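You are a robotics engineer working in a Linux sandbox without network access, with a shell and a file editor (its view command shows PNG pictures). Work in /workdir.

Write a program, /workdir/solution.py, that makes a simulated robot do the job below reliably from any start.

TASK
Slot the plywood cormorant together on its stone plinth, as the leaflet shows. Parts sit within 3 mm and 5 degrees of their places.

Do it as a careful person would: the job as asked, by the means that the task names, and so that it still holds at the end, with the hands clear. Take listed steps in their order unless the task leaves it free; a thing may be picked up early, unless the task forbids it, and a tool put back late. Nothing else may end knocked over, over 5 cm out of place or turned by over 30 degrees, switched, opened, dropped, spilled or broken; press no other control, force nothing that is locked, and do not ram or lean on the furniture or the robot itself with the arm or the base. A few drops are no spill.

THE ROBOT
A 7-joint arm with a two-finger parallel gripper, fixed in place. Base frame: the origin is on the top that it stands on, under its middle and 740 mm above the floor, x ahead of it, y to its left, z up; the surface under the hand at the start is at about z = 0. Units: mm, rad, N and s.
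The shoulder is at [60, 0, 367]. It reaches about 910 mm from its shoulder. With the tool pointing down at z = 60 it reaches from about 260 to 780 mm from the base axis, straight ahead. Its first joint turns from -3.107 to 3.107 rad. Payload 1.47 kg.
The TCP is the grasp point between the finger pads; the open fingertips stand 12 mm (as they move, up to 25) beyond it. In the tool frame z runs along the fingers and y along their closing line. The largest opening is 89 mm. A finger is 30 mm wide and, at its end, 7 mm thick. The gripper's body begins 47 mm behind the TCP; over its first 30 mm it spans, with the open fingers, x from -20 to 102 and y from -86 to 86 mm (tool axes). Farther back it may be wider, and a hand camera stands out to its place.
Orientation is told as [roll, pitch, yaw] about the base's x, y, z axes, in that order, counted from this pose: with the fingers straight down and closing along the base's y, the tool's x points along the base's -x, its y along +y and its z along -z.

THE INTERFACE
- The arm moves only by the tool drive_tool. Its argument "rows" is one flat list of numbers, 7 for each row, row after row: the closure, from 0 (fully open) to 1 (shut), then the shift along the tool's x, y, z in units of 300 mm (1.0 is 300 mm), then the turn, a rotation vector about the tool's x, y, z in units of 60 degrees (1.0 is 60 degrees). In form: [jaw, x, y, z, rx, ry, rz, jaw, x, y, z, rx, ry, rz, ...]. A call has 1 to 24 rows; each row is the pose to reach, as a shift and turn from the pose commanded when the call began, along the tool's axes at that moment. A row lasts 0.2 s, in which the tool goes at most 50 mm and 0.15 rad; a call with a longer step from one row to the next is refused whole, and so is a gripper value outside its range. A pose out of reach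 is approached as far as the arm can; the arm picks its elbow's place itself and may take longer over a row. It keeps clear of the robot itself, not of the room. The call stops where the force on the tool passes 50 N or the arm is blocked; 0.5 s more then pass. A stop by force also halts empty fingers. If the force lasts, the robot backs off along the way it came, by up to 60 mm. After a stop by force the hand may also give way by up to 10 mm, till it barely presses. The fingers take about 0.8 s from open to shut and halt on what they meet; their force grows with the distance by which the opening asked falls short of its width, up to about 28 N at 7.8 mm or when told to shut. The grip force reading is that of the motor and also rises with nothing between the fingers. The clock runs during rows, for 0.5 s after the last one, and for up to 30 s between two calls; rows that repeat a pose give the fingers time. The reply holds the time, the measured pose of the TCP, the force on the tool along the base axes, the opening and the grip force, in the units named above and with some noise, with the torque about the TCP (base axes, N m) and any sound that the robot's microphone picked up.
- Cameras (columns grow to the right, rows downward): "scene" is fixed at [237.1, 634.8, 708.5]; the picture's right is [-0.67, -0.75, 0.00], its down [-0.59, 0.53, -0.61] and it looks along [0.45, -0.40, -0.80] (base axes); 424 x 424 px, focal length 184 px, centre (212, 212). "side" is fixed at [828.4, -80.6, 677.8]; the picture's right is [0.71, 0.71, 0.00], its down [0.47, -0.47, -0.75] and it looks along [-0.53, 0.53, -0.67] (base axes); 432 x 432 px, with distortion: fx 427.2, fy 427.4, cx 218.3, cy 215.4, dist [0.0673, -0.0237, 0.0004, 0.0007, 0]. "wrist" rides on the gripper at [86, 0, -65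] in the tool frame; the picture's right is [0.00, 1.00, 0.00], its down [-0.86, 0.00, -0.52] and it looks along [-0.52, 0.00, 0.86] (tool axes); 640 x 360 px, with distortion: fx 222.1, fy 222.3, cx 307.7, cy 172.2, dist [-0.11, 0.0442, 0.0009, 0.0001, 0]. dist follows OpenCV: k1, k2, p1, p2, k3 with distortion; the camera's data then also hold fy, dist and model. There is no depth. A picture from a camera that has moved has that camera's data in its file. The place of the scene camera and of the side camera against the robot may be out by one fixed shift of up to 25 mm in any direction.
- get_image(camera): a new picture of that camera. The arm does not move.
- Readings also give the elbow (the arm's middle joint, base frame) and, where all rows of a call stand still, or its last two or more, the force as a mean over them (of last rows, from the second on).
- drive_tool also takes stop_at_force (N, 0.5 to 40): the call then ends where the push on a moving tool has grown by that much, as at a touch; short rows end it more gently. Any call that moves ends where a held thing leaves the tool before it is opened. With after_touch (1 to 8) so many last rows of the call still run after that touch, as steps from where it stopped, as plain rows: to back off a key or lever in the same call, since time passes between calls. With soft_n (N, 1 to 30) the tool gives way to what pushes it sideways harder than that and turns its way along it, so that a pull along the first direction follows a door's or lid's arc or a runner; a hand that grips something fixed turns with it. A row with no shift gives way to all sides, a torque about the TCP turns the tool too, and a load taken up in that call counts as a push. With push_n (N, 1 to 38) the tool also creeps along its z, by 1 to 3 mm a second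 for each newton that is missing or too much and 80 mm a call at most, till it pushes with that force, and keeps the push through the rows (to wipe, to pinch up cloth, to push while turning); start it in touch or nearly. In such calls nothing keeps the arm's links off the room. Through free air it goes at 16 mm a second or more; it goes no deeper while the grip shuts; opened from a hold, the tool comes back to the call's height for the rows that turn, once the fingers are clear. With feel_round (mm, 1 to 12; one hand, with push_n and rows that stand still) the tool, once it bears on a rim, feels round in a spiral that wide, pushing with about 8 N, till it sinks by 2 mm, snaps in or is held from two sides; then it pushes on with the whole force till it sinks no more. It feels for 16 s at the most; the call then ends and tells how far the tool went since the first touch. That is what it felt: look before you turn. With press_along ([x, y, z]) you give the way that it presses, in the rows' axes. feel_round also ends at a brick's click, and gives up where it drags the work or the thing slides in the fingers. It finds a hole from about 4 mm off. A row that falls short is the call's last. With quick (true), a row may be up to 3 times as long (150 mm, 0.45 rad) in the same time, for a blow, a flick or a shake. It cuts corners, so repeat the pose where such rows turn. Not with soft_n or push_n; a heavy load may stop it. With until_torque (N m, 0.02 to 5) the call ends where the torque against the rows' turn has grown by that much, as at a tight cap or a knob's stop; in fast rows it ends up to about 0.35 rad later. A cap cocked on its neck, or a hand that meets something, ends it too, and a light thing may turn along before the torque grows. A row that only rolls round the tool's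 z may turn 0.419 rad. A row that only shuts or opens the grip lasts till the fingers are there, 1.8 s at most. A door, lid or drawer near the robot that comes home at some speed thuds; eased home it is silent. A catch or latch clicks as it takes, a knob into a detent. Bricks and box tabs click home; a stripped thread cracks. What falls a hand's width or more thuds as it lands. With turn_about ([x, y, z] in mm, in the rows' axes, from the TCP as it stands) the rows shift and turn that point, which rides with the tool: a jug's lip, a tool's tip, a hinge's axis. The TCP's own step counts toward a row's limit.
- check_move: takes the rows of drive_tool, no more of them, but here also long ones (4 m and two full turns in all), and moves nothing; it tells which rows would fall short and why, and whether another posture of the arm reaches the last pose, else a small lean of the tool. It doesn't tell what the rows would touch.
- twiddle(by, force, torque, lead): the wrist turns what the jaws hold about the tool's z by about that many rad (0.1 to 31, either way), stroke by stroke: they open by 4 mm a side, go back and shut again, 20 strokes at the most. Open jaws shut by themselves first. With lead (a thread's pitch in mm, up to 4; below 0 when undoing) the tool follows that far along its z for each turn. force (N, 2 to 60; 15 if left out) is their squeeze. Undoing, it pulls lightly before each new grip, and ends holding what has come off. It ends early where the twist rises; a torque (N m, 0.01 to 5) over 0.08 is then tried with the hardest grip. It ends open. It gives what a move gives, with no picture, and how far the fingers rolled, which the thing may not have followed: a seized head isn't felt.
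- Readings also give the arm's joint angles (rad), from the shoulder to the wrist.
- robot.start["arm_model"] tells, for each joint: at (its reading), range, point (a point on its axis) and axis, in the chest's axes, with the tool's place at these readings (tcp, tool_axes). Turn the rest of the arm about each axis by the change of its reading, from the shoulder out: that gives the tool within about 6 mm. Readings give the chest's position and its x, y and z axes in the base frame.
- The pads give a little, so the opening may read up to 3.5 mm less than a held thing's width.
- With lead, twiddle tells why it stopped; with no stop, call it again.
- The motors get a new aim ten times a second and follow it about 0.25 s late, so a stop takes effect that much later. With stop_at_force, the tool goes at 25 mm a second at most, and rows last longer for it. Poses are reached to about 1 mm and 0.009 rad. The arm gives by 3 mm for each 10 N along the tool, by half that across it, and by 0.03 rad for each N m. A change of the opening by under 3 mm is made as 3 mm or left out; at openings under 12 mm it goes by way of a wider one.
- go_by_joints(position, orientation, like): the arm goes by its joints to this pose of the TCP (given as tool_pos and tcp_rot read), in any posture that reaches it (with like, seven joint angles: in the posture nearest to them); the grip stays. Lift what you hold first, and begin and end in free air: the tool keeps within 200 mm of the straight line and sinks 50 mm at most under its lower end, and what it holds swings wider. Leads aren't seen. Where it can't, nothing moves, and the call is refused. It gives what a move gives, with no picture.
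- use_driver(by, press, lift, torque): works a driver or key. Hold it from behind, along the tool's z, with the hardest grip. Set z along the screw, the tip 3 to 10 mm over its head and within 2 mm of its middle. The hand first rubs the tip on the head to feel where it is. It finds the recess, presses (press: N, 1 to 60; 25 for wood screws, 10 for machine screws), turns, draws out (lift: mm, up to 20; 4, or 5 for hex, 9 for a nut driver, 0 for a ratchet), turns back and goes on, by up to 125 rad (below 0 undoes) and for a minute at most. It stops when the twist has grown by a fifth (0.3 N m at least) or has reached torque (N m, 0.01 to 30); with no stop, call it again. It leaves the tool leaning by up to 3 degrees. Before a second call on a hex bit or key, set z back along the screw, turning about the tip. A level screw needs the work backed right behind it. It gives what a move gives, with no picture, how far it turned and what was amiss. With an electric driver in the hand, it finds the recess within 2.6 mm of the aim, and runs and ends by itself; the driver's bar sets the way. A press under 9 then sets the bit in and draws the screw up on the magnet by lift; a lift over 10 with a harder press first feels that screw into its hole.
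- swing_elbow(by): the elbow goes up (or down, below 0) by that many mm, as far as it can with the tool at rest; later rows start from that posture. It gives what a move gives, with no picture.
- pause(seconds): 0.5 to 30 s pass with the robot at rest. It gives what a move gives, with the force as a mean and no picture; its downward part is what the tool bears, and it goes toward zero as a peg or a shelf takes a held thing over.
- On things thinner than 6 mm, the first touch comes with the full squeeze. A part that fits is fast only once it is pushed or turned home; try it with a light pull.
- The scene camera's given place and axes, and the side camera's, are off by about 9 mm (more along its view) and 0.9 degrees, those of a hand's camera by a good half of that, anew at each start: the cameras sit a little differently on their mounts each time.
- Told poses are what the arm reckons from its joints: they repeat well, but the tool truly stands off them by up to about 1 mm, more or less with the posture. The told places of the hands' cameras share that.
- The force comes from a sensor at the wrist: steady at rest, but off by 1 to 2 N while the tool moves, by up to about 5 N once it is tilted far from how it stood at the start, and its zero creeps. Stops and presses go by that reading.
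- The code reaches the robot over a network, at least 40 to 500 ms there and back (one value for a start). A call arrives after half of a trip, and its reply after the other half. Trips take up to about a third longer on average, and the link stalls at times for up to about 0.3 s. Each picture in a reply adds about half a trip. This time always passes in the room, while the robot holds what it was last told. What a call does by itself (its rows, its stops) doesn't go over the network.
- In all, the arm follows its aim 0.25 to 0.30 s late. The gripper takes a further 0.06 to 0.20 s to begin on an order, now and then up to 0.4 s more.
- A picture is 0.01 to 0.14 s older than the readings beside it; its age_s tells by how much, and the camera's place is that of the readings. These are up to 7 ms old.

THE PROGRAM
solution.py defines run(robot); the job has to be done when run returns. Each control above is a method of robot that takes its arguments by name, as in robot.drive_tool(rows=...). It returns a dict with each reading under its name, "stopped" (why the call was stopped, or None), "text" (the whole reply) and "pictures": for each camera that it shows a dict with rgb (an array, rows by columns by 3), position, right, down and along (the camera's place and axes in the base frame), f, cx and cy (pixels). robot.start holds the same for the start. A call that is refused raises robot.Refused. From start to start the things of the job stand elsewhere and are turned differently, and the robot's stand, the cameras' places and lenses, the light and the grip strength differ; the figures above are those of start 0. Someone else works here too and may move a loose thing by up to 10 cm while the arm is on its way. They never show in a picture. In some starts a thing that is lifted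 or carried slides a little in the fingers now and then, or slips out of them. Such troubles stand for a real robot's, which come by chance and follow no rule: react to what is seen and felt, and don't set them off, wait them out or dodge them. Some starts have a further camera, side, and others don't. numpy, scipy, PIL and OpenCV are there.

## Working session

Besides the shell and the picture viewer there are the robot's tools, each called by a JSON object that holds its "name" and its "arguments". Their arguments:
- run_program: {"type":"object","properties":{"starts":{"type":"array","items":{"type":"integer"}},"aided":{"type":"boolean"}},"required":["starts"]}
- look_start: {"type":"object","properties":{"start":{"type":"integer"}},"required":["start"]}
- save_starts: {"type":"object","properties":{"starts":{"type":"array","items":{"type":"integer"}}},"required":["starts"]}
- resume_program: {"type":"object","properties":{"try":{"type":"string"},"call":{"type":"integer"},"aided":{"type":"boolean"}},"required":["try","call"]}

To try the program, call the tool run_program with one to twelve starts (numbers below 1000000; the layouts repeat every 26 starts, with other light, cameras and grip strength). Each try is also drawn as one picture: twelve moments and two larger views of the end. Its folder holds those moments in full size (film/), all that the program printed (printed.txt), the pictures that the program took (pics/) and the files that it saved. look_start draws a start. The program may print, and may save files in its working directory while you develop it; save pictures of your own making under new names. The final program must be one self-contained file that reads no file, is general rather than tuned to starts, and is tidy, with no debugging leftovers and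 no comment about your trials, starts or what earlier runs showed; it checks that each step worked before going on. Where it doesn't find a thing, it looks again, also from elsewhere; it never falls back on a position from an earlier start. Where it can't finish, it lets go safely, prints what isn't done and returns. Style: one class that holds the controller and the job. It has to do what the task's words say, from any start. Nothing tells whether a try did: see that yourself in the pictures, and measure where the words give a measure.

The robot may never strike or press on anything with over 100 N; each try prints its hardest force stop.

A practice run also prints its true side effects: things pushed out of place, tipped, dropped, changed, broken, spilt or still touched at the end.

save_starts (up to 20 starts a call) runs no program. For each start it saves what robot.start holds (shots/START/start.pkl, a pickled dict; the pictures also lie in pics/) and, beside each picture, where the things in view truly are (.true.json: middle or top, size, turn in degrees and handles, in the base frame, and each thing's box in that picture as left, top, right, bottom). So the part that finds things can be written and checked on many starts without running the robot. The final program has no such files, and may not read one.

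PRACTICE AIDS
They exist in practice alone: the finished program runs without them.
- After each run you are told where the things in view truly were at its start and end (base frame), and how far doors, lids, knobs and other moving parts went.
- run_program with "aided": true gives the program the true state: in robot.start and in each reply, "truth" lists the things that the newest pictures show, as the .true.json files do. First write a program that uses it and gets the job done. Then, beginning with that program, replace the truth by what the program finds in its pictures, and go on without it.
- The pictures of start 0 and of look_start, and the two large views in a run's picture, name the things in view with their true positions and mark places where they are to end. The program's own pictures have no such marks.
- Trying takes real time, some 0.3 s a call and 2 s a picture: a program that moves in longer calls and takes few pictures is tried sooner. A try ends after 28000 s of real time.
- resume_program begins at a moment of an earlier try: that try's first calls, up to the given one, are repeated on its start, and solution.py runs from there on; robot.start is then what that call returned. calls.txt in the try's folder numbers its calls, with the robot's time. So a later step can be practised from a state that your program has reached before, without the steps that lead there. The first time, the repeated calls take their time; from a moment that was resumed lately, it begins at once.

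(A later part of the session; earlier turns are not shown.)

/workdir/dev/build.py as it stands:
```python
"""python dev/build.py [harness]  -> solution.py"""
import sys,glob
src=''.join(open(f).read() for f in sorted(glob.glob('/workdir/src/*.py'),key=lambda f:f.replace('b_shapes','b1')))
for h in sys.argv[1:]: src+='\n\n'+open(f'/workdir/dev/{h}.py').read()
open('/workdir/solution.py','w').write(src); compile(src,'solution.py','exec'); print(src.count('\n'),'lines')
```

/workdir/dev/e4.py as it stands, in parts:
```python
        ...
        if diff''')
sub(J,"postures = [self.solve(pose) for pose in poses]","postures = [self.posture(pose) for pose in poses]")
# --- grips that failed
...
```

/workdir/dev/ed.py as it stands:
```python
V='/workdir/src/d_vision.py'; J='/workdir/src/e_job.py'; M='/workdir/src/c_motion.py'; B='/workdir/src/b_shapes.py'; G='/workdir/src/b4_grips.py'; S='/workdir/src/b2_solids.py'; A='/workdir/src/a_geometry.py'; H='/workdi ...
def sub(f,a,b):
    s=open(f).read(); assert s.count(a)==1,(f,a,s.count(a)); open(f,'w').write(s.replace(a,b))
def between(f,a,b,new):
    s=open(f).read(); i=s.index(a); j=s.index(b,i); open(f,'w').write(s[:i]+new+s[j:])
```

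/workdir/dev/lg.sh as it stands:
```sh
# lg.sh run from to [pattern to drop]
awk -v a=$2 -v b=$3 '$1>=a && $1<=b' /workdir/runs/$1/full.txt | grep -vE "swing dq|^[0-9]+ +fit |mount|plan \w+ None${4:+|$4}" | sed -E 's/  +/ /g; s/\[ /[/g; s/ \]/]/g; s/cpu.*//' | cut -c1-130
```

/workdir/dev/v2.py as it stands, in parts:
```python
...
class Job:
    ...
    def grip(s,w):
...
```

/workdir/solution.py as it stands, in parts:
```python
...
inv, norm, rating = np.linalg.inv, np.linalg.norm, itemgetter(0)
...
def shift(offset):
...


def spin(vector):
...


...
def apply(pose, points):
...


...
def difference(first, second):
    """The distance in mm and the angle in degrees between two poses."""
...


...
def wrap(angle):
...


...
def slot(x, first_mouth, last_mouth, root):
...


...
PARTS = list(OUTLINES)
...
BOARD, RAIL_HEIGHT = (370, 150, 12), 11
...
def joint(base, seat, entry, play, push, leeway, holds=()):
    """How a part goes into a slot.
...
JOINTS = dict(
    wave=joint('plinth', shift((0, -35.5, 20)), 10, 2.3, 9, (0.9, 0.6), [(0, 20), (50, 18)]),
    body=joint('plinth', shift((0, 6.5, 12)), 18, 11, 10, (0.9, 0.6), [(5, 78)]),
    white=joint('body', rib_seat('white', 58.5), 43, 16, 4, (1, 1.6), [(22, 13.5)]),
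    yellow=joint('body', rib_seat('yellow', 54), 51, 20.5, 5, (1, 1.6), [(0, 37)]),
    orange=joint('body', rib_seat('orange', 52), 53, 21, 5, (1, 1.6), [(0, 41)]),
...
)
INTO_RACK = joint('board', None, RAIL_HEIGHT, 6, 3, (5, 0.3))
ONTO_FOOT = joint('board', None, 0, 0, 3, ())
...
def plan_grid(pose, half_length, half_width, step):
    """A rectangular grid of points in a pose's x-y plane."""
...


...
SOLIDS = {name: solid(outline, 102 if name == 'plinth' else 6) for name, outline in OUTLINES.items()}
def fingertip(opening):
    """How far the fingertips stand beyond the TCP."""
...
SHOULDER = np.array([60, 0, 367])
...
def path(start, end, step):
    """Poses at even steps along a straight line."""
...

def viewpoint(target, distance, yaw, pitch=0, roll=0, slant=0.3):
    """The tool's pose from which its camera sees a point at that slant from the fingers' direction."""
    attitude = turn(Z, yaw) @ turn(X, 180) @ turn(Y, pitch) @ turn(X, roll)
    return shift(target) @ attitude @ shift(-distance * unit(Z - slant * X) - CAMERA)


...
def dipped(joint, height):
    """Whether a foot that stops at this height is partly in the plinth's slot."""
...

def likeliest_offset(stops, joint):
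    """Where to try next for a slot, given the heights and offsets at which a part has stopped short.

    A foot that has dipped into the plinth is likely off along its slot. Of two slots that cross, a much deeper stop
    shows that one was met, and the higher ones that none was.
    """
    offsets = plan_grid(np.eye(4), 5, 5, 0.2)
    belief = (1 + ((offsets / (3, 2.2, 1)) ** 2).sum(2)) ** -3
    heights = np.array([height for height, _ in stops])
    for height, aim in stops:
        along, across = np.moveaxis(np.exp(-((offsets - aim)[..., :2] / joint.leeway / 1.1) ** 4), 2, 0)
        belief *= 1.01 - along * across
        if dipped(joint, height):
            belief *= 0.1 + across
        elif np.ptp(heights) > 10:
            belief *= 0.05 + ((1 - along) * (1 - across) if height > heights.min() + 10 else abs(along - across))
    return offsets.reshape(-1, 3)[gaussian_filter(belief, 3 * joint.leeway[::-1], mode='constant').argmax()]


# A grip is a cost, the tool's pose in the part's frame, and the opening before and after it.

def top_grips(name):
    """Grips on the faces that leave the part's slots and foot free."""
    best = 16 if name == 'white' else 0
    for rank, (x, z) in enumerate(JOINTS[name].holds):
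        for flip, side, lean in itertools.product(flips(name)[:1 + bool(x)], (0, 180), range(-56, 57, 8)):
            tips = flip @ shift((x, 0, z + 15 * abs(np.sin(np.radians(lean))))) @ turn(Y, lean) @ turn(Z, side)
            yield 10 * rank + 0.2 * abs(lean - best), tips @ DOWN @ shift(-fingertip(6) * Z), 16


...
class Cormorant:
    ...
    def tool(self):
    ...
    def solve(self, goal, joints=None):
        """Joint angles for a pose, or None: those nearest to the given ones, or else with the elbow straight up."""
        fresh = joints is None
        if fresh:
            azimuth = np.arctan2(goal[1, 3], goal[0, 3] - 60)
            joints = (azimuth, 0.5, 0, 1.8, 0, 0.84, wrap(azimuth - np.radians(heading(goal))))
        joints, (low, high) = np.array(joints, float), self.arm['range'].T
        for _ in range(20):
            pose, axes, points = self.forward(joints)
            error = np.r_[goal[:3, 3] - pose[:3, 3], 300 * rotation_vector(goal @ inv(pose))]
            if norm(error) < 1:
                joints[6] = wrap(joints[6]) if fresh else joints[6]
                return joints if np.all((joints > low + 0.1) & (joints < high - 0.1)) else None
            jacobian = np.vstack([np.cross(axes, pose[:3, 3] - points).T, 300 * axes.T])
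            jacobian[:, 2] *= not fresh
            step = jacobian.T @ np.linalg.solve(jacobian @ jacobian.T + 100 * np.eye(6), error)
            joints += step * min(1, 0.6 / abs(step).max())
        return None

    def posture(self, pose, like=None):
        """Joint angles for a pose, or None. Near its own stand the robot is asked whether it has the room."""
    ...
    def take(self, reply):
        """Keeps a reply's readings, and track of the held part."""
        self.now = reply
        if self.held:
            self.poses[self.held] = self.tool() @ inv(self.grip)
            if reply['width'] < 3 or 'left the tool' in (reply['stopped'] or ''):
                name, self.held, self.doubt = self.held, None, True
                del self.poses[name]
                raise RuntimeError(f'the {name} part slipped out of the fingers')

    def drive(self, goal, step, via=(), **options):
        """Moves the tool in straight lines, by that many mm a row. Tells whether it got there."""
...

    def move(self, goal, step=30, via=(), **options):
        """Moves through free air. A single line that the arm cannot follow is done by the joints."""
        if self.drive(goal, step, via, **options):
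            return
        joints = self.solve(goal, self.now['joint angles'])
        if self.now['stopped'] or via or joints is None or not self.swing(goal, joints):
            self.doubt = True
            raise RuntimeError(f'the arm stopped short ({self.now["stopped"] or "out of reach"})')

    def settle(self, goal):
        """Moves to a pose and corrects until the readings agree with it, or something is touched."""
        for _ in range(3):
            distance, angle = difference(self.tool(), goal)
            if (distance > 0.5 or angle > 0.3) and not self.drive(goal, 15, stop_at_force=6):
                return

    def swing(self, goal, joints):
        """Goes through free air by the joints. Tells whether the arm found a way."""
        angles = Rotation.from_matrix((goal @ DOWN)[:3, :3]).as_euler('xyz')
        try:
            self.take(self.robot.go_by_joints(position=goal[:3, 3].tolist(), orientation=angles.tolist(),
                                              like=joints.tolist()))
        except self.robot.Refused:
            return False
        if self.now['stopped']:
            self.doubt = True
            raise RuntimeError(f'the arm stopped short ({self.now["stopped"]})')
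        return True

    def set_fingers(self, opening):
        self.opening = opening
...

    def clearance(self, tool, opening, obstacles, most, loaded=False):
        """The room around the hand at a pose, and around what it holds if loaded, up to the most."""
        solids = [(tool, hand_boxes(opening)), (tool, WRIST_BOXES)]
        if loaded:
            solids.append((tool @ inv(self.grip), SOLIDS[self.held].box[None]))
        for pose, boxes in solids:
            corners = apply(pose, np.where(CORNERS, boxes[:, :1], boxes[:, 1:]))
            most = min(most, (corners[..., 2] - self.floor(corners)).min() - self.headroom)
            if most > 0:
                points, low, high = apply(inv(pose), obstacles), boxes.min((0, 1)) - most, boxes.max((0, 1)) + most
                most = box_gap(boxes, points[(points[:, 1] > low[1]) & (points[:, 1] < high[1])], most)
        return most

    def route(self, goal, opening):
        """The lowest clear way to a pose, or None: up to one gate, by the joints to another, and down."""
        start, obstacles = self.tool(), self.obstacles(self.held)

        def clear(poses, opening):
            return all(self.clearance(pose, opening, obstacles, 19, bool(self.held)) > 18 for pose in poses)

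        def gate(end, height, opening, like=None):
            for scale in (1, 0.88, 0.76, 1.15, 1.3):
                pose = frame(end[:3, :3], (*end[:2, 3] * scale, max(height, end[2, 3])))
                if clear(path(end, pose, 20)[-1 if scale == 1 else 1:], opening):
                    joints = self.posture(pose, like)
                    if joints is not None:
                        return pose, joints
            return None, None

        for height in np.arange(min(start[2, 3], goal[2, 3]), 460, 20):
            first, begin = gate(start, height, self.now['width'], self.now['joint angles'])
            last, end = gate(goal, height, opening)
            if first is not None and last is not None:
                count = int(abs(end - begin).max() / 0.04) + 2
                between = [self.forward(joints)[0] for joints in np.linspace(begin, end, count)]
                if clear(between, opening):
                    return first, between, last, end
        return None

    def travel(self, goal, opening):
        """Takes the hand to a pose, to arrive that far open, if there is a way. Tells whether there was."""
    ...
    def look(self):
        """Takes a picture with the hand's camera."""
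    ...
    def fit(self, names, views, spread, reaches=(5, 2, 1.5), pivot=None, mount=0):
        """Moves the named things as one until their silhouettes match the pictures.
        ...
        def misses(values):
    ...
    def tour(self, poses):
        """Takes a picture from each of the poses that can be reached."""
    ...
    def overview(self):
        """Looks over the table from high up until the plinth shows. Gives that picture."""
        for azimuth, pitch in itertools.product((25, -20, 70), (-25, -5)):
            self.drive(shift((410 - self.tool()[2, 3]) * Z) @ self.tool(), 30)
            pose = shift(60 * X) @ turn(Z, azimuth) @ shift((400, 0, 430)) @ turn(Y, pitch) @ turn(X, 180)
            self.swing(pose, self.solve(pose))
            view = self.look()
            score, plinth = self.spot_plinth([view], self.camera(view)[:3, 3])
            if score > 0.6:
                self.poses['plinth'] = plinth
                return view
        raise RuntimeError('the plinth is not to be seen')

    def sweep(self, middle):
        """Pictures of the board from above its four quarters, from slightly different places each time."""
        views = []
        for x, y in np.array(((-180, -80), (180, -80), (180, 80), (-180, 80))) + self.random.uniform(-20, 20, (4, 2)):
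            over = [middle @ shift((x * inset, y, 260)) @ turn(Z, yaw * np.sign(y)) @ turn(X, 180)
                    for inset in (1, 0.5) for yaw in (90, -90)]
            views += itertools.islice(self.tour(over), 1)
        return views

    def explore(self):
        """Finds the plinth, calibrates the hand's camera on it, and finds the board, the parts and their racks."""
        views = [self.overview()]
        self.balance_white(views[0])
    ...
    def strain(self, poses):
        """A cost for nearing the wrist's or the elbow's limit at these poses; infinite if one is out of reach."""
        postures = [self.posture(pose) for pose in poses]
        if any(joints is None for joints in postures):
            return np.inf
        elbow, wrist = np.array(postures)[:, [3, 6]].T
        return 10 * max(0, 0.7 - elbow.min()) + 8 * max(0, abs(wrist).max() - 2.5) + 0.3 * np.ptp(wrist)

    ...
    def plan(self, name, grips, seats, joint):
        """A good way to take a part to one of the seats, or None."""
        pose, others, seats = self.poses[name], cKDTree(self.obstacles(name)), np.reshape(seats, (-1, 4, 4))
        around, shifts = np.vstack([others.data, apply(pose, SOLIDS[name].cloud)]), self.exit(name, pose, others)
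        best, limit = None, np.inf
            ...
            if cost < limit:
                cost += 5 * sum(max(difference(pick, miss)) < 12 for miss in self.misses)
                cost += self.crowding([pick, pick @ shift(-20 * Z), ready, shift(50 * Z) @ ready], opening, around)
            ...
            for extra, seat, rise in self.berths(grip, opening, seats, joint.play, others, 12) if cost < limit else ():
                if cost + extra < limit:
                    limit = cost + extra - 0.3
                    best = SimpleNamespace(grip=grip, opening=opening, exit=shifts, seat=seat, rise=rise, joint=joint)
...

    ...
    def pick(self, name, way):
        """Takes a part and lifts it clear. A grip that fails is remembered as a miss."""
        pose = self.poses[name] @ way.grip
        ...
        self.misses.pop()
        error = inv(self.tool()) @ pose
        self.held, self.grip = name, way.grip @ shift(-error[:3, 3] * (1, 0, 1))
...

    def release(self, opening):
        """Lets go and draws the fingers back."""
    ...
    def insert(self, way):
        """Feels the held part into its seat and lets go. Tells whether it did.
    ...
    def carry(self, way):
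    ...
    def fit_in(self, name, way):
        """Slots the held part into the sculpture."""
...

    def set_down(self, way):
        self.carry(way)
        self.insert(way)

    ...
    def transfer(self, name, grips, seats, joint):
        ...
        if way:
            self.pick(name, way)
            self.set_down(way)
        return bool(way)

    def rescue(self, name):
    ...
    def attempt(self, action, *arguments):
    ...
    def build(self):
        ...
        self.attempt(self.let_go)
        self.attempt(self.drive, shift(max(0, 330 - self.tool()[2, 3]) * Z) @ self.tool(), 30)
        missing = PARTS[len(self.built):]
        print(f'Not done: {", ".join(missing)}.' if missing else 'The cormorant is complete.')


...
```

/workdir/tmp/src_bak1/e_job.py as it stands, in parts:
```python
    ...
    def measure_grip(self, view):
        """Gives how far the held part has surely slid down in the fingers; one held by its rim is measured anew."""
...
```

```bash
cd /workdir && bash dev/lg.sh 025_start3 280 400 | tail -25; echo; bash dev/lg.sh 025_start6 780 990 | tail -50; echo; bash dev/lg.sh 025_start24 700 1000 | tail -30
```

```text
290 located wave [0.8 0.2 -0.3] tilt 90 est tilt 90 lean 77 [-241.5 151.6 7.]
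290 plan wave rise 0.0 [-14.3 -23.5 12.4 82.7 37.2 40.7] 
290 TRANSFER wave edge>rack90 tilts 37 40 open 36 exit [0. 0. 45.]
335 picked wave 25.2 [1. 0.3 -0.7] tilt 92
341 stopped stopped in row 7: the held thing left the tool; the commanded pose is now the me
343 SETBACK the wave part slipped out of the fingers
346 survey
346 no route [92.4 542.5 139.7] [158.2 281.6 273.6]
346 no route [92.4 542.5 139.7] [158.2 281.6 273.6]
346 no route [92.4 542.5 139.7] [244.6 281.6 273.6]
346 no route [92.4 542.5 139.7] [244.6 281.6 273.6]
346 no route [92.4 542.5 139.7] [514.3 299.4 273.6]
346 no route [92.4 542.5 139.7] [514.3 299.4 273.6]
346 no route [92.4 542.5 139.7] [422.6 299.4 273.6]
346 no route [92.4 542.5 139.7] [422.6 299.4 273.6]
346 no route [92.4 542.5 139.7] [494.7 447.1 273.6]
346 no route [92.4 542.5 139.7] [494.7 447.1 273.6]
346 no route [92.4 542.5 139.7] [412.8 447.1 273.6]
346 no route [92.4 542.5 139.7] [412.8 447.1 273.6]
346 no route [92.4 542.5 139.7] [141.2 456. 273.6]
346 no route [92.4 542.5 139.7] [236.1 456. 273.6]
346 no route [92.4 542.5 139.7] [236.1 456. 273.6]

824 located wing2 [0.7 0.6 2.1] tilt 90 est tilt 89 lean 83 [166.3 -52.6 9.3]
824 plan wing2 rise 3.6 [-2.6 19.1 46. -68.4 13.8 59.] 
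824 TRANSFER wing2 edge>rack5 tilts 27 64 open 84 exit [0. 0. 45.]
856 STOP None [-1.3, 0.0, -0.7] [-4.8 8.9 -14.7 -0.2 0.6 0.3] [1.134, 1.011, 0.01, 1.271, -0.585, 1.005, -0.918]
856 SETBACK the fingers missed the wing2 part
870 located wing2 [-0.1 0.1 1.4] tilt 90 est tilt 89 lean 84 [160.6 -55. 8.7]
870 plan wing2 rise 0.0 [-23.2 22.8 62.7 -79.2 -5.6 42.9] 
870 TRANSFER wing2 edge>rack101 tilts 26 65 open 64 exit [25. 0. 45.]
870 SETBACK there is no way to the wing2 part
899 located wing2 [-0.2 0.3 1.4] tilt 90 est tilt 90 lean 84 [160.4 -55. 8.5]
899 plan wing2 rise 0.0 [-23.2 22.8 62.7 -79.2 -5.6 42.9] 
899 TRANSFER wing2 edge>rack101 tilts 26 65 open 64 exit [25. 0. 45.]
899 SETBACK there is no way to the wing2 part
929 located wing2 [-0.1 0.3 1.5] tilt 90 est tilt 90 lean 84 [160.6 -55.1 8.5]
929 plan wing2 rise 0.0 [-23.2 22.8 62.7 -79.2 -5.6 42.9] 
929 TRANSFER wing2 edge>rack101 tilts 26 65 open 64 exit [25. 0. 45.]
960 picked wing2 52.8 [3.4 -0.1 1.1] tilt 82
960 no route [438.9 551.8 89.9] [362.5 43.6 108.7]
960 SETBACK there is no way to carry the wing2 part
980 STOP None [-1.4, 0.3, -0.6] [1.6 1.5 -23.3 0.1 -0.1 -0.] [1.185, 1.497, -0.361, 0.394, -0.019, 1.503, -0.904]
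980 survey
980 no route [431.9 556.2 68.6] [470.9 194.4 270.6]
980 no route [431.9 556.2 68.6] [470.9 194.4 270.6]
980 no route [431.9 556.2 68.6] [470.9 281.9 270.6]
980 no route [431.9 556.2 68.6] [470.9 281.9 270.6]
980 no route [431.9 556.2 68.6] [447. 553.2 270.6]
980 no route [431.9 556.2 68.6] [447. 553.2 270.6]
980 no route [431.9 556.2 68.6] [447. 461.3 270.6]
980 no route [431.9 556.2 68.6] [447. 461.3 270.6]
980 no route [431.9 556.2 68.6] [299.9 560.5 270.6]
980 no route [431.9 556.2 68.6] [299.9 560.5 270.6]
980 no route [431.9 556.2 68.6] [299.9 465. 270.6]
980 no route [431.9 556.2 68.6] [299.9 465. 270.6]
980 no route [431.9 556.2 68.6] [282.8 207.1 270.6]
980 no route [431.9 556.2 68.6] [282.8 207.1 270.6]
980 no route [431.9 556.2 68.6] [282.8 288.3 270.6]
980 no route [431.9 556.2 68.6] [282.8 288.3 270.6]

726 barred [182.1 172.1 101.2]
726 barred [197. 171.4 38.4]
726 barred [197. 171.4 88.4]
726 barred [204.7 171.5 38.4]
726 plan tail rise 2.1 [0. -24.7 9.7 87.3 -87.3 55.6] 
726 TRANSFER tail edge>board90 tilts 25 25 open 42 exit [17.7 -17.7 45.]
767 stopped stopped in row 3: the held thing left the tool; the commanded pose is now the me
768 SETBACK the tail part slipped out of the fingers
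771 survey
814 located tail [0.1 0.4 -0.3] tilt 90 est tilt 90 lean 90 [-125.6 -28.6 3.4]
814 barred [200.8 170.9 37.9]
814 barred [228.2 216.5 101.2]
814 barred [201. 172.1 38.4]
814 barred [181.8 164.9 52.1]
814 barred [181.8 164.9 102.1]
814 barred [189.5 164.1 52.1]
814 barred [189.5 164.1 102.1]
814 plan tail rise 2.1 [0. -24.7 9.7 87.3 -87.3 55.6] 
814 TRANSFER tail edge>board90 tilts 25 25 open 42 exit [17.7 -17.7 45.]
857 stopped stopped in row 3: the held thing left the tool; the commanded pose is now the me
858 SETBACK the tail part slipped out of the fingers
861 survey
906 located tail [-0. 0.5 0.5] tilt 90 est tilt 90 lean 90 [-125.5 -28.1 3.5]
906 barred [200.8 170.9 37.9]
906 barred [200.7 172.1 38.4]
906 plan tail rise 2.1 [0. -24.7 9.7 87.3 -87.3 55.6] 
906 TRANSFER tail edge>board90 tilts 25 25 open 42 exit [17.7 -17.7 45.]
951 stopped stopped in row 3: the held thing left the tool; the commanded pose is now the me
952 SETBACK the tail part slipped out of the fingers
955 survey
```

```bash
cd /workdir && bash dev/lg.sh 025_start23 380 700 | head -40; echo; bash dev/lg.sh 025_start16 100 900 | uniq -f1 | tail -70
```

```text
382 located yellow [-0.5 -0. 0.] tilt 0 est tilt 0 lean 0 [195. -41.6 24.3]
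382 plan yellow rise 18.1 [-0. 0. 61.7 0. -0. 0.] 
400 picked yellow 6.1 [-0. 1. -0.3] tilt 0
418 peck 17.9 rise 18.1 at [-0.4 -0.5] [1.3 0.5 0.1] tilt 0 
432 INSPECT yellow True [-1. -0.7 -0.] tilt 0
439 located orange [-0.1 0.2 0.] tilt 0 est tilt 0 lean 0 [300.5 33.5 25.9]
439 plan orange rise 14.3 [-0. 0. 65.7 0. -0. 0.] 
456 picked orange 6.1 [0.4 1.6 -0.3] tilt 0
463 DROP orange 1.00 [339.7 408.2 213.8]
463 SETBACK DROP orange
466 survey
484 REFUSED [1.354, 0.115, 0.019, 2.066, -0.007, 0.962, -0.195] [2.2 0.2 0. 2.5 0. 0.5 -0.1]
518 REFUSED [1.372, 0.347, 0.824, 2.436, -0.527, 0.522, 0.309] [2.2 0.2 0. 2.5 0. 0.4 1.5]
523 REFUSED [1.339, 0.304, 0.819, 2.487, -0.475, 0.489, 1.81] [2.3 0.2 0. 2.5 0. 0.4 -1.6]
533 REFUSED [0.939, 0.714, 1.278, 2.428, -1.065, 0.806, -0.866] [2.3 0.2 0. 2.6 -0. 0.3 -2.4]
536 STOP None [0.4, -0.9, 0.4] [-16.8 11.8 -25. -8.1 -6.3 -30.6] [1.07, 0.834, 1.166, 2.442, -1.073, 0.89, -1.045]
536 SETBACK the arm stopped short (out of reach)
536 survey
568 REFUSED [1.283, 0.028, 0.079, 2.178, 0.002, 0.934, -0.208] [2.2 0.2 0. 2.5 0. 0.4 1.4]
603 REFUSED [1.377, 0.307, 0.789, 2.475, -0.464, 0.503, 1.703] [2.3 0.2 0. 2.5 0. 0.5 -0.2]
609 REFUSED [1.157, 0.476, 1.035, 2.41, -0.761, 0.613, 0.382] [2.3 0.2 0. 2.5 0. 0.4 -1.7]
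615 REFUSED [0.944, 0.709, 1.267, 2.426, -1.059, 0.794, -0.977] [2.3 0.2 0. 2.6 -0. 0.3 -2.5]
619 STOP None [0.4, -1.0, -0.3] [-18.6 8.2 -24.9 -7.2 -7.1 -30.3] [1.07, 0.826, 1.161, 2.443, -1.07, 0.88, -1.157]
619 SETBACK the arm stopped short (out of reach)
619 survey
650 REFUSED [1.363, 0.112, 0.047, 2.073, -0.009, 0.956, -0.157] [2.2 0.2 0. 2.5 0. 0.4 1.4]
686 REFUSED [1.347, 0.286, 0.813, 2.491, -0.445, 0.492, 1.731] [2.2 0.2 0. 2.5 0. 0.5 -0.1]
691 REFUSED [1.126, 0.482, 1.061, 2.419, -0.775, 0.62, 0.438] [2.3 0.2 0. 2.5 0. 0.4 -1.7]
697 REFUSED [0.934, 0.714, 1.281, 2.426, -1.052, 0.81, -0.935] [2.3 0.2 0. 2.6 -0. 0.3 -2.4]
700 STOP None [0.3, -0.8, 0.2] [-15.9 8.6 -23.9 -7.5 -6.9 -30.9] [1.056, 0.827, 1.173, 2.443, -1.063, 0.888, -1.108]
700 SETBACK the arm stopped short (out of reach)
700 survey

103 survey
162 located wave [-0.4 -0.1 0.7] tilt 115 est tilt 113 lean 67 [202.5 -92.9 11.9]
162 plan wave rise 2.3 [-20.3 -24.9 12. 91.3 -32.2 -7.1] 
162 TRANSFER wave edge>board90 tilts 28 25 open 37 exit [0. 0. 45.]
293 picked wave 25.7 [0.2 1.6 3.9] tilt 109
313 peck 3.0 rise 2.3 at [-0.4 -3.] [0.3 -0. 3.7] tilt 87 
329 located wave [0.7 0.2 -1.] tilt 90 est tilt 93 lean 87 [-177.1 96.1 3.4]
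329 plan wave rise 2.3 [23. -20.9 12.1 2.6 -126.1 126.1] 
329 TRANSFER wave edge>board90 tilts 3 0 open 36 exit [0. 0. 45.]
520 picked wave 29.9 [-0.3 0.7 -2.3] tilt 90
533 peck 2.4 rise 2.3 at [0.8 -2.4] [-0.6 0.5 -2.2] tilt 87 
560 located wave [-0.1 -0.1 -0.3] tilt 90 est tilt 90 lean 89 [-50.8 -122.8 3.]
560 plan wave rise 0.0 [41.1 -22.4 13.1 79.8 40.1 46.7] 
560 TRANSFER wave edge>rack90 tilts 56 34 open 37 exit [0. 0. 45.]
609 picked wave 27.5 [-0.8 -0.5 0.6] tilt 92
625 peck 13.0 rise 0.0 at [13. 0.3] [-2.1 -2.1 -0.3] tilt 88 
630 peck 13.0 rise 0.0 at [13.1 1.7] [-2. -2.5 0.] tilt 89 
636 peck 13.0 rise 0.0 at [13.1 -0.6] [-2.1 -2.2 -0.] tilt 89 
642 peck 13.2 rise 0.0 at [13. -1.8] [-2.1 -2.8 -0.2] tilt 89 
648 peck 12.9 rise 0.0 at [13. 1.7] [-1.9 -3.5 -1.2] tilt 90 
655 peck 12.8 rise 0.0 at [12.8 -1.5] [-1.9 -3.2 -1.1] tilt 90 
662 peck 12.8 rise 0.0 at [12.9 2.1] [-1.8 -3.9 -0.9] tilt 90 
668 peck 12.9 rise 0.0 at [12.7 -2.8] [-1.8 -4. -1.1] tilt 90 
668 stopped stopped in row 10: the held thing left the tool; the commanded pose is now the m
671 SETBACK the wave part slipped out of the fingers
674 survey
719 located wave [-0.6 -0. -0.8] tilt 90 est tilt 89 lean 81 [227.5 -191.1 2.8]
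719 plan wave rise 2.5 [-18.3 -23.4 12.1 -54.8 -103.7 96.] 
719 TRANSFER wave edge>board90 tilts 42 50 open 39 exit [0. 0. 45.]
873 picked wave 28.7 [3.1 -1.3 -0.4] tilt 100
884 stopped stopped in row 5: the held thing left the tool; the commanded pose is now the me
886 SETBACK the wave part slipped out of the fingers
889 survey
```

```bash
cd /workdir && cat dev/pk2.py; python dev/pk2.py 025 | cut -c1-220 | head -80; bash dev/lg.sh 025_start1 440 640 | head -40
```

```text
import sys,glob,re
for f in sorted(glob.glob(f'/workdir/runs/{sys.argv[1]}*/full.txt')):
    cur=[];head=''
    for l in open(f).read().split('\n')+['0 picked end']:
        w=l.split()
        if len(w)<2: continue
        l=re.sub(r'\s+',' ',l).replace('[ ','[').replace(' ]',']')
        if w[1]=='TRANSFER': pre=l[:60]
        if w[1]=='plan': pre=''
        if w[1]=='picked':
            if len(cur)>4: print(f.split('/')[-2][4:],head); [print('     ',c) for c in cur[:3]+cur[-2:]]
            cur=[];head=pre+' | '+l
        if w[1]=='peck': cur.append(' '.join(l.split()[2:]).replace('rise 0.0 ',''))
start1  | 241 picked yellow 6.0 [-0.3 0.5 0.5] tilt 0
      32.4 rise 18.1 at [-0.7 0.6] [2.2 1.7 -6.6] tilt 0
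      32.5 rise 18.1 at [-1.7 -0.4] [2.4 1.8 -6.7] tilt 0
      32.7 rise 18.1 at [1.1 0.4] [2.3 1. -6.9] tilt 1
      30.8 rise 18.1 at [2.1 0.3] [2.5 0.9 -6.] tilt 1
      18.7 rise 18.1 at [-1.6 -1.7] [2.2 1. -5.9] tilt 1
start1  | 352 picked orange 6.0 [0.1 0.6 0.1] tilt 0
      52.1 rise 14.3 at [-1.6 0.6] [-0.9 1.6 -0.4] tilt 1
      25.8 rise 14.3 at [-1.2 0.] [-1.1 1.7 -0.1] tilt 0
      26.3 rise 14.3 at [-1.7 2.4] [-1.6 1.2 0.4] tilt 1
      26.5 rise 14.3 at [-2.4 2.3] [-1.1 1.4 0.2] tilt 1
      25.9 rise 14.3 at [-2.7 0.4] [-1.5 1.6 -0.2] tilt 0
start10  | 746 picked wing1 6.0 [6.2 0.5 -30.] tilt 1
      43.9 at [0.1 -0.6] [5.5 2. -29.9] tilt 0
      43.6 at [-1.1 0.2] [5.7 1.4 -29.7] tilt 1
      43.4 at [1.6 -0.1] [6. 1.6 -29.5] tilt 1
      43.5 at [2. 0.2] [5.6 1.3 -29.5] tilt 1
      43.6 at [0.6 -2.3] [6.1 1.8 -29.7] tilt 1
start10 1309 TRANSFER wing2 edge>rack5 tilts 50 61 open 65 exit [0.  | 1352 picked wing2 52.4 [1.3 -0.7 -1.5] tilt 92
      7.7 at [-0.9 0.1] [0.3 -1.9 -3.9] tilt 10
      8.7 at [-0.1 0.7] [-0.1 -2.4 -3.5] tilt 11
      8.1 at [-1.1 0.1] [0.2 -2.9 -3.2] tilt 11
      10.2 at [-1.1 0.2] [-0.1 -2.2 -4.2] tilt 13
      10.7 at [-1.6 0.8] [-0.8 -2.4 -4.5] tilt 13
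start14  | 98 picked wave 6.0 [0. -1.2 -10.1] tilt 3
      10.5 at [-0.5 -0.4] [0.4 -0.1 -10.5] tilt 3
      10.3 at [0.2 -0.4] [-0.3 -0.1 -10.3] tilt 3
      10.2 at [0.2 -0.1] [-0.3 0.6 -10.2] tilt 1
      9.5 at [-0.9 0.1] [-0.2 0.4 -9.5] tilt 1
      9.4 at [-0.9 1.3] [-0.2 -0.9 -9.4] tilt 1
start16 560 TRANSFER wave edge>rack90 tilts 56 34 open 37 exit [0. 0 | 609 picked wave 27.5 [-0.8 -0.5 0.6] tilt 92
      13.0 at [13. 0.3] [-2.1 -2.1 -0.3] tilt 88
      13.0 at [13.1 1.7] [-2. -2.5 0.] tilt 89
      13.0 at [13.1 -0.6] [-2.1 -2.2 -0.] tilt 89
      12.8 at [12.9 2.1] [-1.8 -3.9 -0.9] tilt 90
      12.9 at [12.7 -2.8] [-1.8 -4. -1.1] tilt 90
start17  | 98 picked wave 6.1 [0.7 -0.4 -0.3] tilt 1
      9.2 at [-0.4 -0.5] [-1.8 -1. -0.2] tilt 0
      9.4 at [0. -1.1] [-2.2 -0.4 -0.4] tilt 1
      10.0 at [-0.6 1.] [-1.5 -0.6 0.] tilt 1
      3.4 at [0.8 -0.7] [-2. -0.8 0.6] tilt 3 R
      3.4 at [0.7 -0.7] [-1.9 -0.8 0.6] tilt 3 R
start17  | 270 picked wave 6.1 [-0.6 0.2 -0.5] tilt 3
      9.9 at [0.3 0.4] [1.5 0.1 -0.9] tilt 0
      3.9 at [-1.2 -0.2] [1.1 -0.3 0.] tilt 3
      5.1 at [0.8 0.1] [2. 0.4 -0.2] tilt 4
      3.2 at [-1.5 0.3] [1.3 0.2 -0.3] tilt 3 R
      3.3 at [-1.1 0.1] [2. 0.4 0.6] tilt 3 R
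start17  | 449 picked wave 6.1 [-0.6 0.3 -0.7] tilt 3
      4.1 at [-0.8 0.3] [1.8 0. -0.1] tilt 3
      4.5 at [-0.2 0.3] [1. 0.2 -0.5] tilt 4
      5.0 at [0.9 0.5] [2. 0. 0.] tilt 4
      5.2 at [2.4 0.3] [1.4 0.2 -0.2] tilt 4
      2.3 at [-1.9 -0.] [1.5 0.4 -0.2] tilt 2
start22 1387 TRANSFER wing2 edge>rack5 tilts 32 61 open 89 exit [0.  | 1435 picked wing2 77.8 [1.3 -1.6 -2.2] tilt 90
      11.3 rise 2.8 at [-0.6 0.4] [-0.7 -3.6 -0.4] tilt 5
      11.0 rise 2.8 at [-1.6 0.7] [-0.1 -3.4 -0.1] tilt 5
      11.2 rise 2.8 at [-1.2 -0.7] [-0.1 -4. -0.3] tilt 6
      10.8 rise 2.8 at [-1. 1.] [0. -4. 0.3] tilt 7
      11.0 rise 2.8 at [-1.1 0.9] [-0.3 -4.2 -0.1] tilt 8
start22 1538 TRANSFER wing2 edge>rack5 tilts 32 61 open 89 exit [0.  | 1584 picked wing2 77.8 [0.3 0.9 -3.9] tilt 89
      13.9 rise 2.8 at [-1.1 -0.4] [1.8 4.3 -1.7] tilt 7
      14.2 rise 2.8 at [-1.1 0.] [2.1 4.7 -1.] tilt 7
      13.9 rise 2.8 at [-1.6 0.] [2.1 4.2 -0.9] tilt 8
      11.1 rise 2.8 at [-1.1 -1.1] [1.2 4.4 -1.] tilt 12
      7.9 rise 2.8 at [-1. 1.1] [1.3 5. -0.7] tilt 14
start22 1694 TRANSFER wing2 edge>rack5 tilts 32 61 open 89 exit [0.  | 1746 picked wing2 77.8 [1.2 -0.6 -2.5] tilt 89
      11.6 rise 2.8 at [-2. 0.4] [0.2 -3. -0.7] tilt 6
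      11.9 rise 2.8 at [-1. 1.] [0.1 -3.5 0.1] tilt 7
      11.8 rise 2.8 at [-0.4 -0.8] [-0.5 -3.2 0.1] tilt 7
      11.6 rise 2.8 at [-0.7 0.6] [0.3 -2.8 -0.4] tilt 8
      11.2 rise 2.8 at [-0.5 -2.1] [-0.9 -2.8 -0.4] tilt 9
start23  | 98 picked wave 6.1 [-0.2 1. 0.4] tilt 1
      2.5 at [0.6 -1.7] [-0.6 1.2 0.5] tilt 2
      2.5 at [0.5 -1.7] [-0.6 1.2 0.5] tilt 2
      2.3 at [0.5 -1.6] [-0.5 1. 0.7] tilt 2 R
      3.2 at [-0.4 -2.1] [0.2 1.6 0.8] tilt 3 R
      3.1 at [-0.3 -2.1] [0.1 1.5 0.9] tilt 3 R
start25 558 TRANSFER brown edge>rack60 tilts 64 29 open 51 exit [0.  | 603 picked brown 39.8 [-0.3 -0.1 -0.7] tilt 112
      12.3 rise 4.3 at [10.6 0.5] [-1.9 -0.6 0.1] tilt 61
444 peck 25.8 rise 14.3 at [-1.6 -0.5] [-1.6 1.5 -0.1] tilt 0 
451 peck 26.5 rise 14.3 at [-2.4 2.3] [-1.1 1.4 0.2] tilt 1 
457 peck 25.9 rise 14.3 at [-2.7 0.4] [-1.5 1.6 -0.2] tilt 0 
492 INSPECT orange False [178.4 -46.8 -101.2] tilt 90
492 SETBACK the orange part does not sit in its place
529 INSPECT orange False [178.7 -47. -100.8] tilt 90
560 SETBACK the orange part is not where it seemed to be
560 survey
617 located orange [0.6 0.1 -0.8] tilt 90 est tilt 90 lean 90 [56.8 206.1 -8.9]
617 barred [-32.1 271.7 38.3]
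617 plan orange rise 0.0 [0.3 -20.1 30.2 34.1 -28.3 84.6] 
617 TRANSFER orange edge>foot0 tilts 50 40 open 78 exit [0. 0. 45.]
```

```bash
cd /workdir && bash dev/lg.sh 025_start1 240 460 | grep -E "peck|picked|INSPECT"; grep -E "^3[5-9][0-9] +fit" runs/025_start1/full.txt; bash dev/lg.sh 025_start17 90 520 | grep -E "peck|picked|INSPECT|located"
```

```text
241 picked yellow 6.0 [-0.3 0.5 0.5] tilt 0
257 peck 32.4 rise 18.1 at [-0.7 0.6] [2.2 1.7 -6.6] tilt 0 
263 peck 32.5 rise 18.1 at [-1.7 -0.4] [2.4 1.8 -6.7] tilt 0 
269 peck 32.7 rise 18.1 at [1.1 0.4] [2.3 1. -6.9] tilt 1 
275 peck 32.6 rise 18.1 at [0.7 1.4] [2. 1.8 -6.8] tilt 1 
280 peck 32.9 rise 18.1 at [0.6 1.] [2.1 1.2 -7.1] tilt 1 R
284 peck 32.8 rise 18.1 at [0.9 0.4] [1.8 1.8 -7.] tilt 0 R
291 peck 32.6 rise 18.1 at [-2.7 0.1] [1.4 1.2 -6.8] tilt 0 
297 peck 32.6 rise 18.1 at [-1.8 1.7] [1.3 1.6 -6.8] tilt 1 
304 peck 30.2 rise 18.1 at [1.9 -1.8] [1.7 1.2 -6.4] tilt 0 
310 peck 30.8 rise 18.1 at [2.1 0.3] [2.5 0.9 -6.] tilt 1 
317 peck 18.7 rise 18.1 at [-1.6 -1.7] [2.2 1. -5.9] tilt 1 
329 INSPECT yellow True [0.2 -0.6 -0.1] tilt 0
352 picked orange 6.0 [0.1 0.6 0.1] tilt 0
364 peck 52.1 rise 14.3 at [-1.6 0.6] [-0.9 1.6 -0.4] tilt 1 
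375 peck 25.8 rise 14.3 at [-1.2 0.] [-1.1 1.7 -0.1] tilt 0 
382 peck 26.3 rise 14.3 at [-1.7 2.4] [-1.6 1.2 0.4] tilt 1 
390 peck 25.8 rise 14.3 at [-1.7 -1.4] [-1.7 1.7 -0.2] tilt 1 
397 peck 27.7 rise 14.3 at [-2.3 3.4] [-1. 1.2 0.] tilt 2 
405 peck 26.0 rise 14.3 at [-1.9 -2.3] [-1.5 1.6 -0.4] tilt 1 
412 peck 26.3 rise 14.3 at [-1.8 1.3] [-1.6 1.5 -0.6] tilt 0 
419 peck 25.8 rise 14.3 at [-3. -1.1] [-1.3 1. -0.1] tilt 0 
429 peck 26.4 rise 14.3 at [-2.1 3.2] [-1.3 1.5 0.3] tilt 1 
438 peck 26.1 rise 14.3 at [-3.1 -2.1] [-1.3 1.4 -0.4] tilt 1 
444 peck 25.8 rise 14.3 at [-1.6 -0.5] [-1.6 1.5 -0.1] tilt 0 
451 peck 26.5 rise 14.3 at [-2.4 2.3] [-1.1 1.4 0.2] tilt 1 
457 peck 25.9 rise 14.3 at [-2.7 0.4] [-1.5 1.6 -0.2] tilt 0 
357    fit body 3 [33] [ 0.1  0.   0.   0.   0.  -0. ] 0.80
98 picked wave 6.1 [0.7 -0.4 -0.3] tilt 1
115 peck 9.2 rise 0.0 at [-0.4 -0.5] [-1.8 -1. -0.2] tilt 0 
121 peck 9.4 rise 0.0 at [0. -1.1] [-2.2 -0.4 -0.4] tilt 1 
128 peck 10.0 rise 0.0 at [-0.6 1.] [-1.5 -0.6 0.] tilt 1 
135 peck 3.8 rise 0.0 at [0.5 -0.3] [-1.7 -0.3 0.2] tilt 3 
142 peck 4.4 rise 0.0 at [-1.4 -0.6] [-1.9 0.1 0.6] tilt 4 
147 peck 3.0 rise 0.0 at [1.6 -0.3] [-1.7 -0.2 0.] tilt 3 
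154 peck 3.4 rise 0.0 at [0.9 -0.7] [-2.1 -0.8 0.6] tilt 3 R
160 peck 3.4 rise 0.0 at [0.8 -0.7] [-2. -0.8 0.6] tilt 3 R
165 peck 3.4 rise 0.0 at [0.7 -0.7] [-1.9 -0.8 0.6] tilt 3 R
195 INSPECT wave False [-0.9 0.5 4.] tilt 3
220 INSPECT wave False [-0.9 0.5 4.] tilt 3
244 located wave [-0.7 0.9 -0.6] tilt 3 est tilt 3 lean 0 [0.5 71.5 38.]
270 picked wave 6.1 [-0.6 0.2 -0.5] tilt 3
287 peck 9.9 rise 0.0 at [0.3 0.4] [1.5 0.1 -0.9] tilt 0 
295 peck 3.9 rise 0.0 at [-1.2 -0.2] [1.1 -0.3 0.] tilt 3 
301 peck 5.1 rise 0.0 at [0.8 0.1] [2. 0.4 -0.2] tilt 4 
308 peck 4.9 rise 0.0 at [2.5 -0.1] [1.4 0.6 0.] tilt 4 
313 peck 2.8 rise 0.0 at [-2.4 -0.1] [2.1 0.6 0.2] tilt 2 
318 peck 2.6 rise 0.0 at [-2.4 -0.3] [1.1 0.8 0.4] tilt 2 
323 peck 3.1 rise 0.0 at [-1.6 0.3] [1.4 0.2 -0.2] tilt 3 R
329 peck 3.2 rise 0.0 at [-1.5 0.3] [1.3 0.2 -0.3] tilt 3 R
335 peck 3.3 rise 0.0 at [-1.1 0.1] [2. 0.4 0.6] tilt 3 R
370 INSPECT wave False [0.1 -0.5 3.] tilt 3
395 INSPECT wave False [0.1 -0.5 3.] tilt 3
424 located wave [0.2 -0.3 -1.5] tilt 3 est tilt 3 lean 1 [0.5 71.7 37.9]
449 picked wave 6.1 [-0.6 0.3 -0.7] tilt 3
469 peck 4.1 rise 0.0 at [-0.8 0.3] [1.8 0. -0.1] tilt 3 
477 peck 4.5 rise 0.0 at [-0.2 0.3] [1. 0.2 -0.5] tilt 4 
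484 peck 5.0 rise 0.0 at [0.9 0.5] [2. 0. 0.] tilt 4 
490 peck 5.2 rise 0.0 at [1.9 0.1] [2. 0.4 -0.2] tilt 4 
496 peck 5.2 rise 0.0 at [2.4 0.3] [1.4 0.2 -0.2] tilt 4 
502 peck 2.3 rise 0.0 at [-1.9 -0.] [1.5 0.4 -0.2] tilt 2 
514 INSPECT wave True [0.2 -0.5 -0.] tilt 0
520 located body [-1.7 0.5 -0.1] tilt 0 est tilt 0 lean 0 [-99.8 -115.3 75.7]
```

```bash
cd /workdir && cat > dev/e7.py <<'EOF'
from ed import *
# --- motion
sub(M,"""                joints[6] = wrap(joints[6]) if fresh else joints[6]
                return joints if np.all((joints > low + 0.1) & (joints < high - 0.1)) else None
""","""                joints[6] = wrap(joints[6]) if fresh else joints[6]
                behind = fresh and abs(joints[0]) > 1.95
                return joints if np.all((joints > low + 0.1) & (joints < high - 0.1)) and not behind else None
""")
between(M,"    def move(self","    def settle(",'''    def rise(self, height):
        self.drive(shift(max(0, height - self.tool()[2, 3]) * Z) @ self.tool(), 30)

    def expect_no_touch(self):
        if self.now['stopped']:
            self.doubt = True
            raise RuntimeError(f'the arm stopped short ({self.now["stopped"]})')

    def move(self, goal, step=30, via=(), **options):
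        """Moves through free air, by the joints where a single line fails. Tells whether it got there."""
        if max(difference(self.tool(), goal)) < 1 or self.drive(goal, step, via, **options):
            return True
        self.expect_no_touch()
        joints = None if via else self.solve(goal, self.now['joint angles'])
        return joints is not None and self.swing(goal, joints)

''')
sub(M,"""        if self.now['stopped']:
            self.doubt = True
            raise RuntimeError(f'the arm stopped short ({self.now["stopped"]})')
        return True

    def set_fingers""","""        self.expect_no_touch()
        return True

    def set_fingers""")
sub(M,"def clearance(self, tool, opening, obstacles, most, loaded=False):","def clearance(self, tool, opening, obstacles, most, loaded=False, headroom=0):")
sub(M,".min() - self.headroom)",".min() - headroom)")
between(M,"        def clear(poses, opening):","        for height in np.arange(min(start",'''        def clear(poses, opening, room=18, headroom=self.headroom):
            return all(self.clearance(pose, opening, obstacles, room + 1, bool(self.held), headroom) > room
                       for pose in poses)

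        def gate(end, height, opening, like=None):
            for aside, pose in enumerate(gates(end, max(0, height - end[2, 3]))):
                if clear([pose], opening) and (not aside or clear(path(end, pose, 15)[1:], opening, 5, 0)):
                    joints = self.posture(pose, like)
                    if joints is not None:
                        return pose, joints
            return None, None

''')
between(M,"        if self.held:\n            self.move(goal, 22","XXXX","") if False else None
s=open(M).read(); i=s.index("        if self.held:\n            self.move(goal, 22")
open(M,'w').write(s[:i]+'''        if self.held:
            return self.move(goal, 22, via=[first, *between[5:-3:5], last])
        if not self.move(first):
            return False
        if opening != self.opening:
            self.set_fingers(opening)
        return (self.swing(last, joints) or self.move(last, via=between[5:-3:5])) and self.move(goal)
''')
sub(S,'''def viewpoint(''','''def gates(pose, rise):
    """Poses that much higher than one: straight up, nearer, farther, and with the arm raised at the shoulder."""
    for outward in (0, -0.12, -0.24, 0.15, 0.3):
        yield shift((*pose[:2, 3] * outward, rise)) @ pose
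    arm = pose[:3, 3] - SHOULDER
    yield shift(SHOULDER) @ spin(np.cross(arm, Z) * rise / (arm[:2] @ arm[:2])) @ shift(-SHOULDER) @ pose


def viewpoint(''')
# --- job
sub(J,"            self.drive(shift((410 - self.tool()[2, 3]) * Z) @ self.tool(), 30)\n","            self.rise(410)\n")
sub(J,"        self.attempt(self.drive, shift(max(0, 330 - self.tool()[2, 3]) * Z) @ self.tool(), 30)\n","        self.attempt(self.rise, 330)\n")
sub(J,"""            views += itertools.islice(self.tour(over), 1)
        return views
""","""            views += itertools.islice(self.tour(over), 1)
        if len(views) < 3:
            self.rise(self.tool()[2, 3] + 80)
            raise RuntimeError('there is no way to look over the board')
        return views
""")
sub(J,"postures = [self.posture(pose) for pose in poses]","postures = [self.solve(pose) for pose in poses]")
sub(J,"cost += 5 * sum(max(difference(pick, miss)) < 12 for miss in self.misses)","cost += sum(8 * kinship(grip, miss) for miss in self.misses)")
sub(J,"""                if cost + extra < limit:
""","""                stations = (pick, ready, seat @ grip, shift(50 * Z) @ seat @ grip)
                if cost + extra < limit and all(self.posture(station) is not None for station in stations):
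""")
between(J,'        """Takes a part and lifts it clear.',"        error = inv(self.tool())",'''        """Takes a part and lifts it clear. The grip counts as a miss until it has served."""
        pose, least = self.poses[name] @ way.grip, max(3, way.opening - 20)
        self.misses.append(way.grip)
        if not self.travel(pose @ shift(-45 * Z), way.opening):
            raise RuntimeError(f'there is no way to the {name} part')
        self.handled.add(name)
        self.settle(pose @ shift(-28 * Z))
        if not self.drive(pose, 4, stop_at_force=5) and difference(self.tool(), pose)[0] > 4:
            self.release(way.opening)
            raise RuntimeError(f'the fingers met something beside the {name} part')
        for opening in (least - 3, 0) if least > 12 else (0,):
            self.set_fingers(opening)
            if not least < self.now['width'] < way.opening - 3:
                self.release(way.opening)
                raise RuntimeError(f'the fingers missed the {name} part')
''')
sub(J,"""    def set_down(self, way):
        self.carry(way)
""","""    def measure_grip(self):
        \"\"\"Corrects the place of a part that is held by its rim, at its lowest point, by a picture.\"\"\"
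        name, tips = self.held, self.tool() @ shift(fingertip(self.now['width']) * Z)
        poses, support = self.fit([name], [self.look()], (3, 0.5, 3, 1.5, 6, 1.5), (16, 8, 4, 2), pivot=tips)
        if support > 0.35:
            expected, seen = (apply(pose, SOLIDS[name].rim) for pose in (self.poses[name], poses[name]))
            foot = expected[:, 2] < expected[:, 2].min() + RAIL_HEIGHT
            self.grip = inv(shift((seen - expected)[foot].mean(0)) @ self.poses[name]) @ self.tool()

    def set_down(self, way):
        self.carry(way)
        if way.joint is INTO_RACK and way.opening > 20:
            self.measure_grip()
""")
sub(J,"""            self.set_down(way)
        return bool(way)""","""            self.set_down(way)
            self.misses.clear()
        return bool(way)""")
sub(J,"""        self.pick(name, way)
        self.fit_in(name, way)""","""        self.pick(name, way)
        self.misses.clear()
        self.fit_in(name, way)""")
sub(B,"RAIL_HEIGHT, 6, 3, (5, 0.3))","RAIL_HEIGHT, 6, 3, (5, 0.5))")
sub(G,'''def top_grips(''','''def kinship(grip, other):
    """From 0 to 1, how likely a grip is to fail where another has."""
    distance, angle = difference(grip @ shift(20 * Z), other @ shift(20 * Z))
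    return (distance < 12) * (0.5 * (abs(grip[:3, 1] @ other[:3, 1]) > 0.95) + 0.5 * (angle < 12))


def top_grips(''')
between(G,"def likeliest_offset","# A grip is",'''def likeliest_offset(stops, joint):
    """Where to try next for a slot, given the heights and offsets at which a part has stopped short.

    A foot that has dipped into the plinth is likely off along its slot. Of two slots that cross, one has been met
    where the part first sank halfway.
    """
    offsets = plan_grid(np.eye(4), 5, 5, 0.2)
    belief = (1 + ((offsets / (3, 2.2, 1)) ** 2).sum(2)) ** -3
    halfway = min(joint.entry - 10, min(map(rating, stops)) + 3) if joint.base in PARTS else -np.inf
    for height, aim in stops:
        along, across = np.moveaxis(np.exp(-((offsets - aim)[..., :2] / joint.leeway / 1.1) ** 4), 2, 0)
        belief *= 1.01 - along * across
        if dipped(joint, height):
            belief *= 0.1 + across
        elif height < halfway:
            belief *= 0.03 + np.maximum(along, across)
            halfway = -np.inf
    return offsets.reshape(-1, 3)[gaussian_filter(belief, 3 * joint.leeway[::-1], mode='constant').argmax()]


''')
EOF
cd dev && python e7.py && cd .. && python dev/build.py && cat > tmp/t.py <<'EOF'
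import sys; sys.path.insert(0,'/workdir')
from solution import *
np.set_printoptions(precision=1,suppress=True)
for n,h0,h in (('orange',52,26),('yellow',32,32),('orange',52,52),('wing1',14,14),('wing1',30,30),('wave',10,10),('wave',10,4)):
    st=[(h0,np.zeros(3))]; out=[]
    for k in range(11):
        a=likeliest_offset(st,JOINTS[n]); st.append((h,a)); out.append('(%.1f,%.1f)'%tuple(a[:2]))
    print(n,h0,h,*out)
st=[(11,np.zeros(3))]; out=[]
for k in range(11):
    a=likeliest_offset(st,INTO_RACK); st.append((11,a)); out.append('(%.1f,%.1f)'%tuple(a[:2]))
print(*out)
EOF
python tmp/t.py
```

```text
1460 lines
orange 52 26 (-1.6,0.0) (1.6,0.0) (-3.0,0.0) (3.0,0.0) (-1.2,1.8) (-1.2,-1.8) (0.6,0.8) (0.6,-1.4) (4.4,0.0) (-4.4,0.0) (-2.4,2.2)
yellow 32 32 (-1.6,0.0) (1.6,0.0) (0.0,1.8) (0.0,-1.8) (3.0,0.0) (-3.0,0.0) (4.4,0.0) (-1.4,-1.2) (1.4,1.2) (-4.4,0.0) (-1.4,1.6)
orange 52 52 (-1.6,0.0) (1.6,0.0) (0.0,1.8) (0.0,-1.8) (3.0,0.0) (-3.0,0.0) (-1.6,2.0) (1.6,-2.0) (1.6,2.0) (-1.6,-2.0) (4.4,0.0)
wing1 14 14 (-1.4,0.0) (1.4,0.0) (0.0,-1.2) (0.0,1.2) (-2.8,0.0) (2.8,0.0) (0.0,-2.2) (0.0,2.2) (-1.0,-0.8) (1.0,0.8) (1.0,-0.8)
wing1 30 30 (-1.4,0.0) (1.4,0.0) (0.0,-1.2) (0.0,1.2) (-1.6,-1.2) (1.6,1.2) (1.6,-1.2) (-1.6,1.2) (-2.8,0.0) (2.8,0.0) (0.0,-2.2)
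wave 10 10 (0.0,-1.0) (0.0,1.0) (-1.4,0.0) (1.4,0.0) (-1.6,-1.0) (1.6,1.0) (1.6,-1.0) (-1.6,1.0) (0.0,-2.0) (0.0,2.0) (-2.8,0.0)
wave 10 4 (0.0,-1.0) (-1.6,-0.8) (1.6,-0.8) (3.0,-0.8) (-3.0,-0.8) (0.6,-0.8) (-0.8,-0.8) (4.4,-0.8) (-4.4,-0.8) (2.2,-0.8) (-2.2,-0.8)
(0.0,-1.0) (0.0,1.0) (0.0,-1.8) (0.0,1.8) (0.0,0.4) (0.0,-0.6) (0.0,2.6) (0.0,-2.6) (0.0,-3.4) (0.0,3.4) (0.2,1.4)
```

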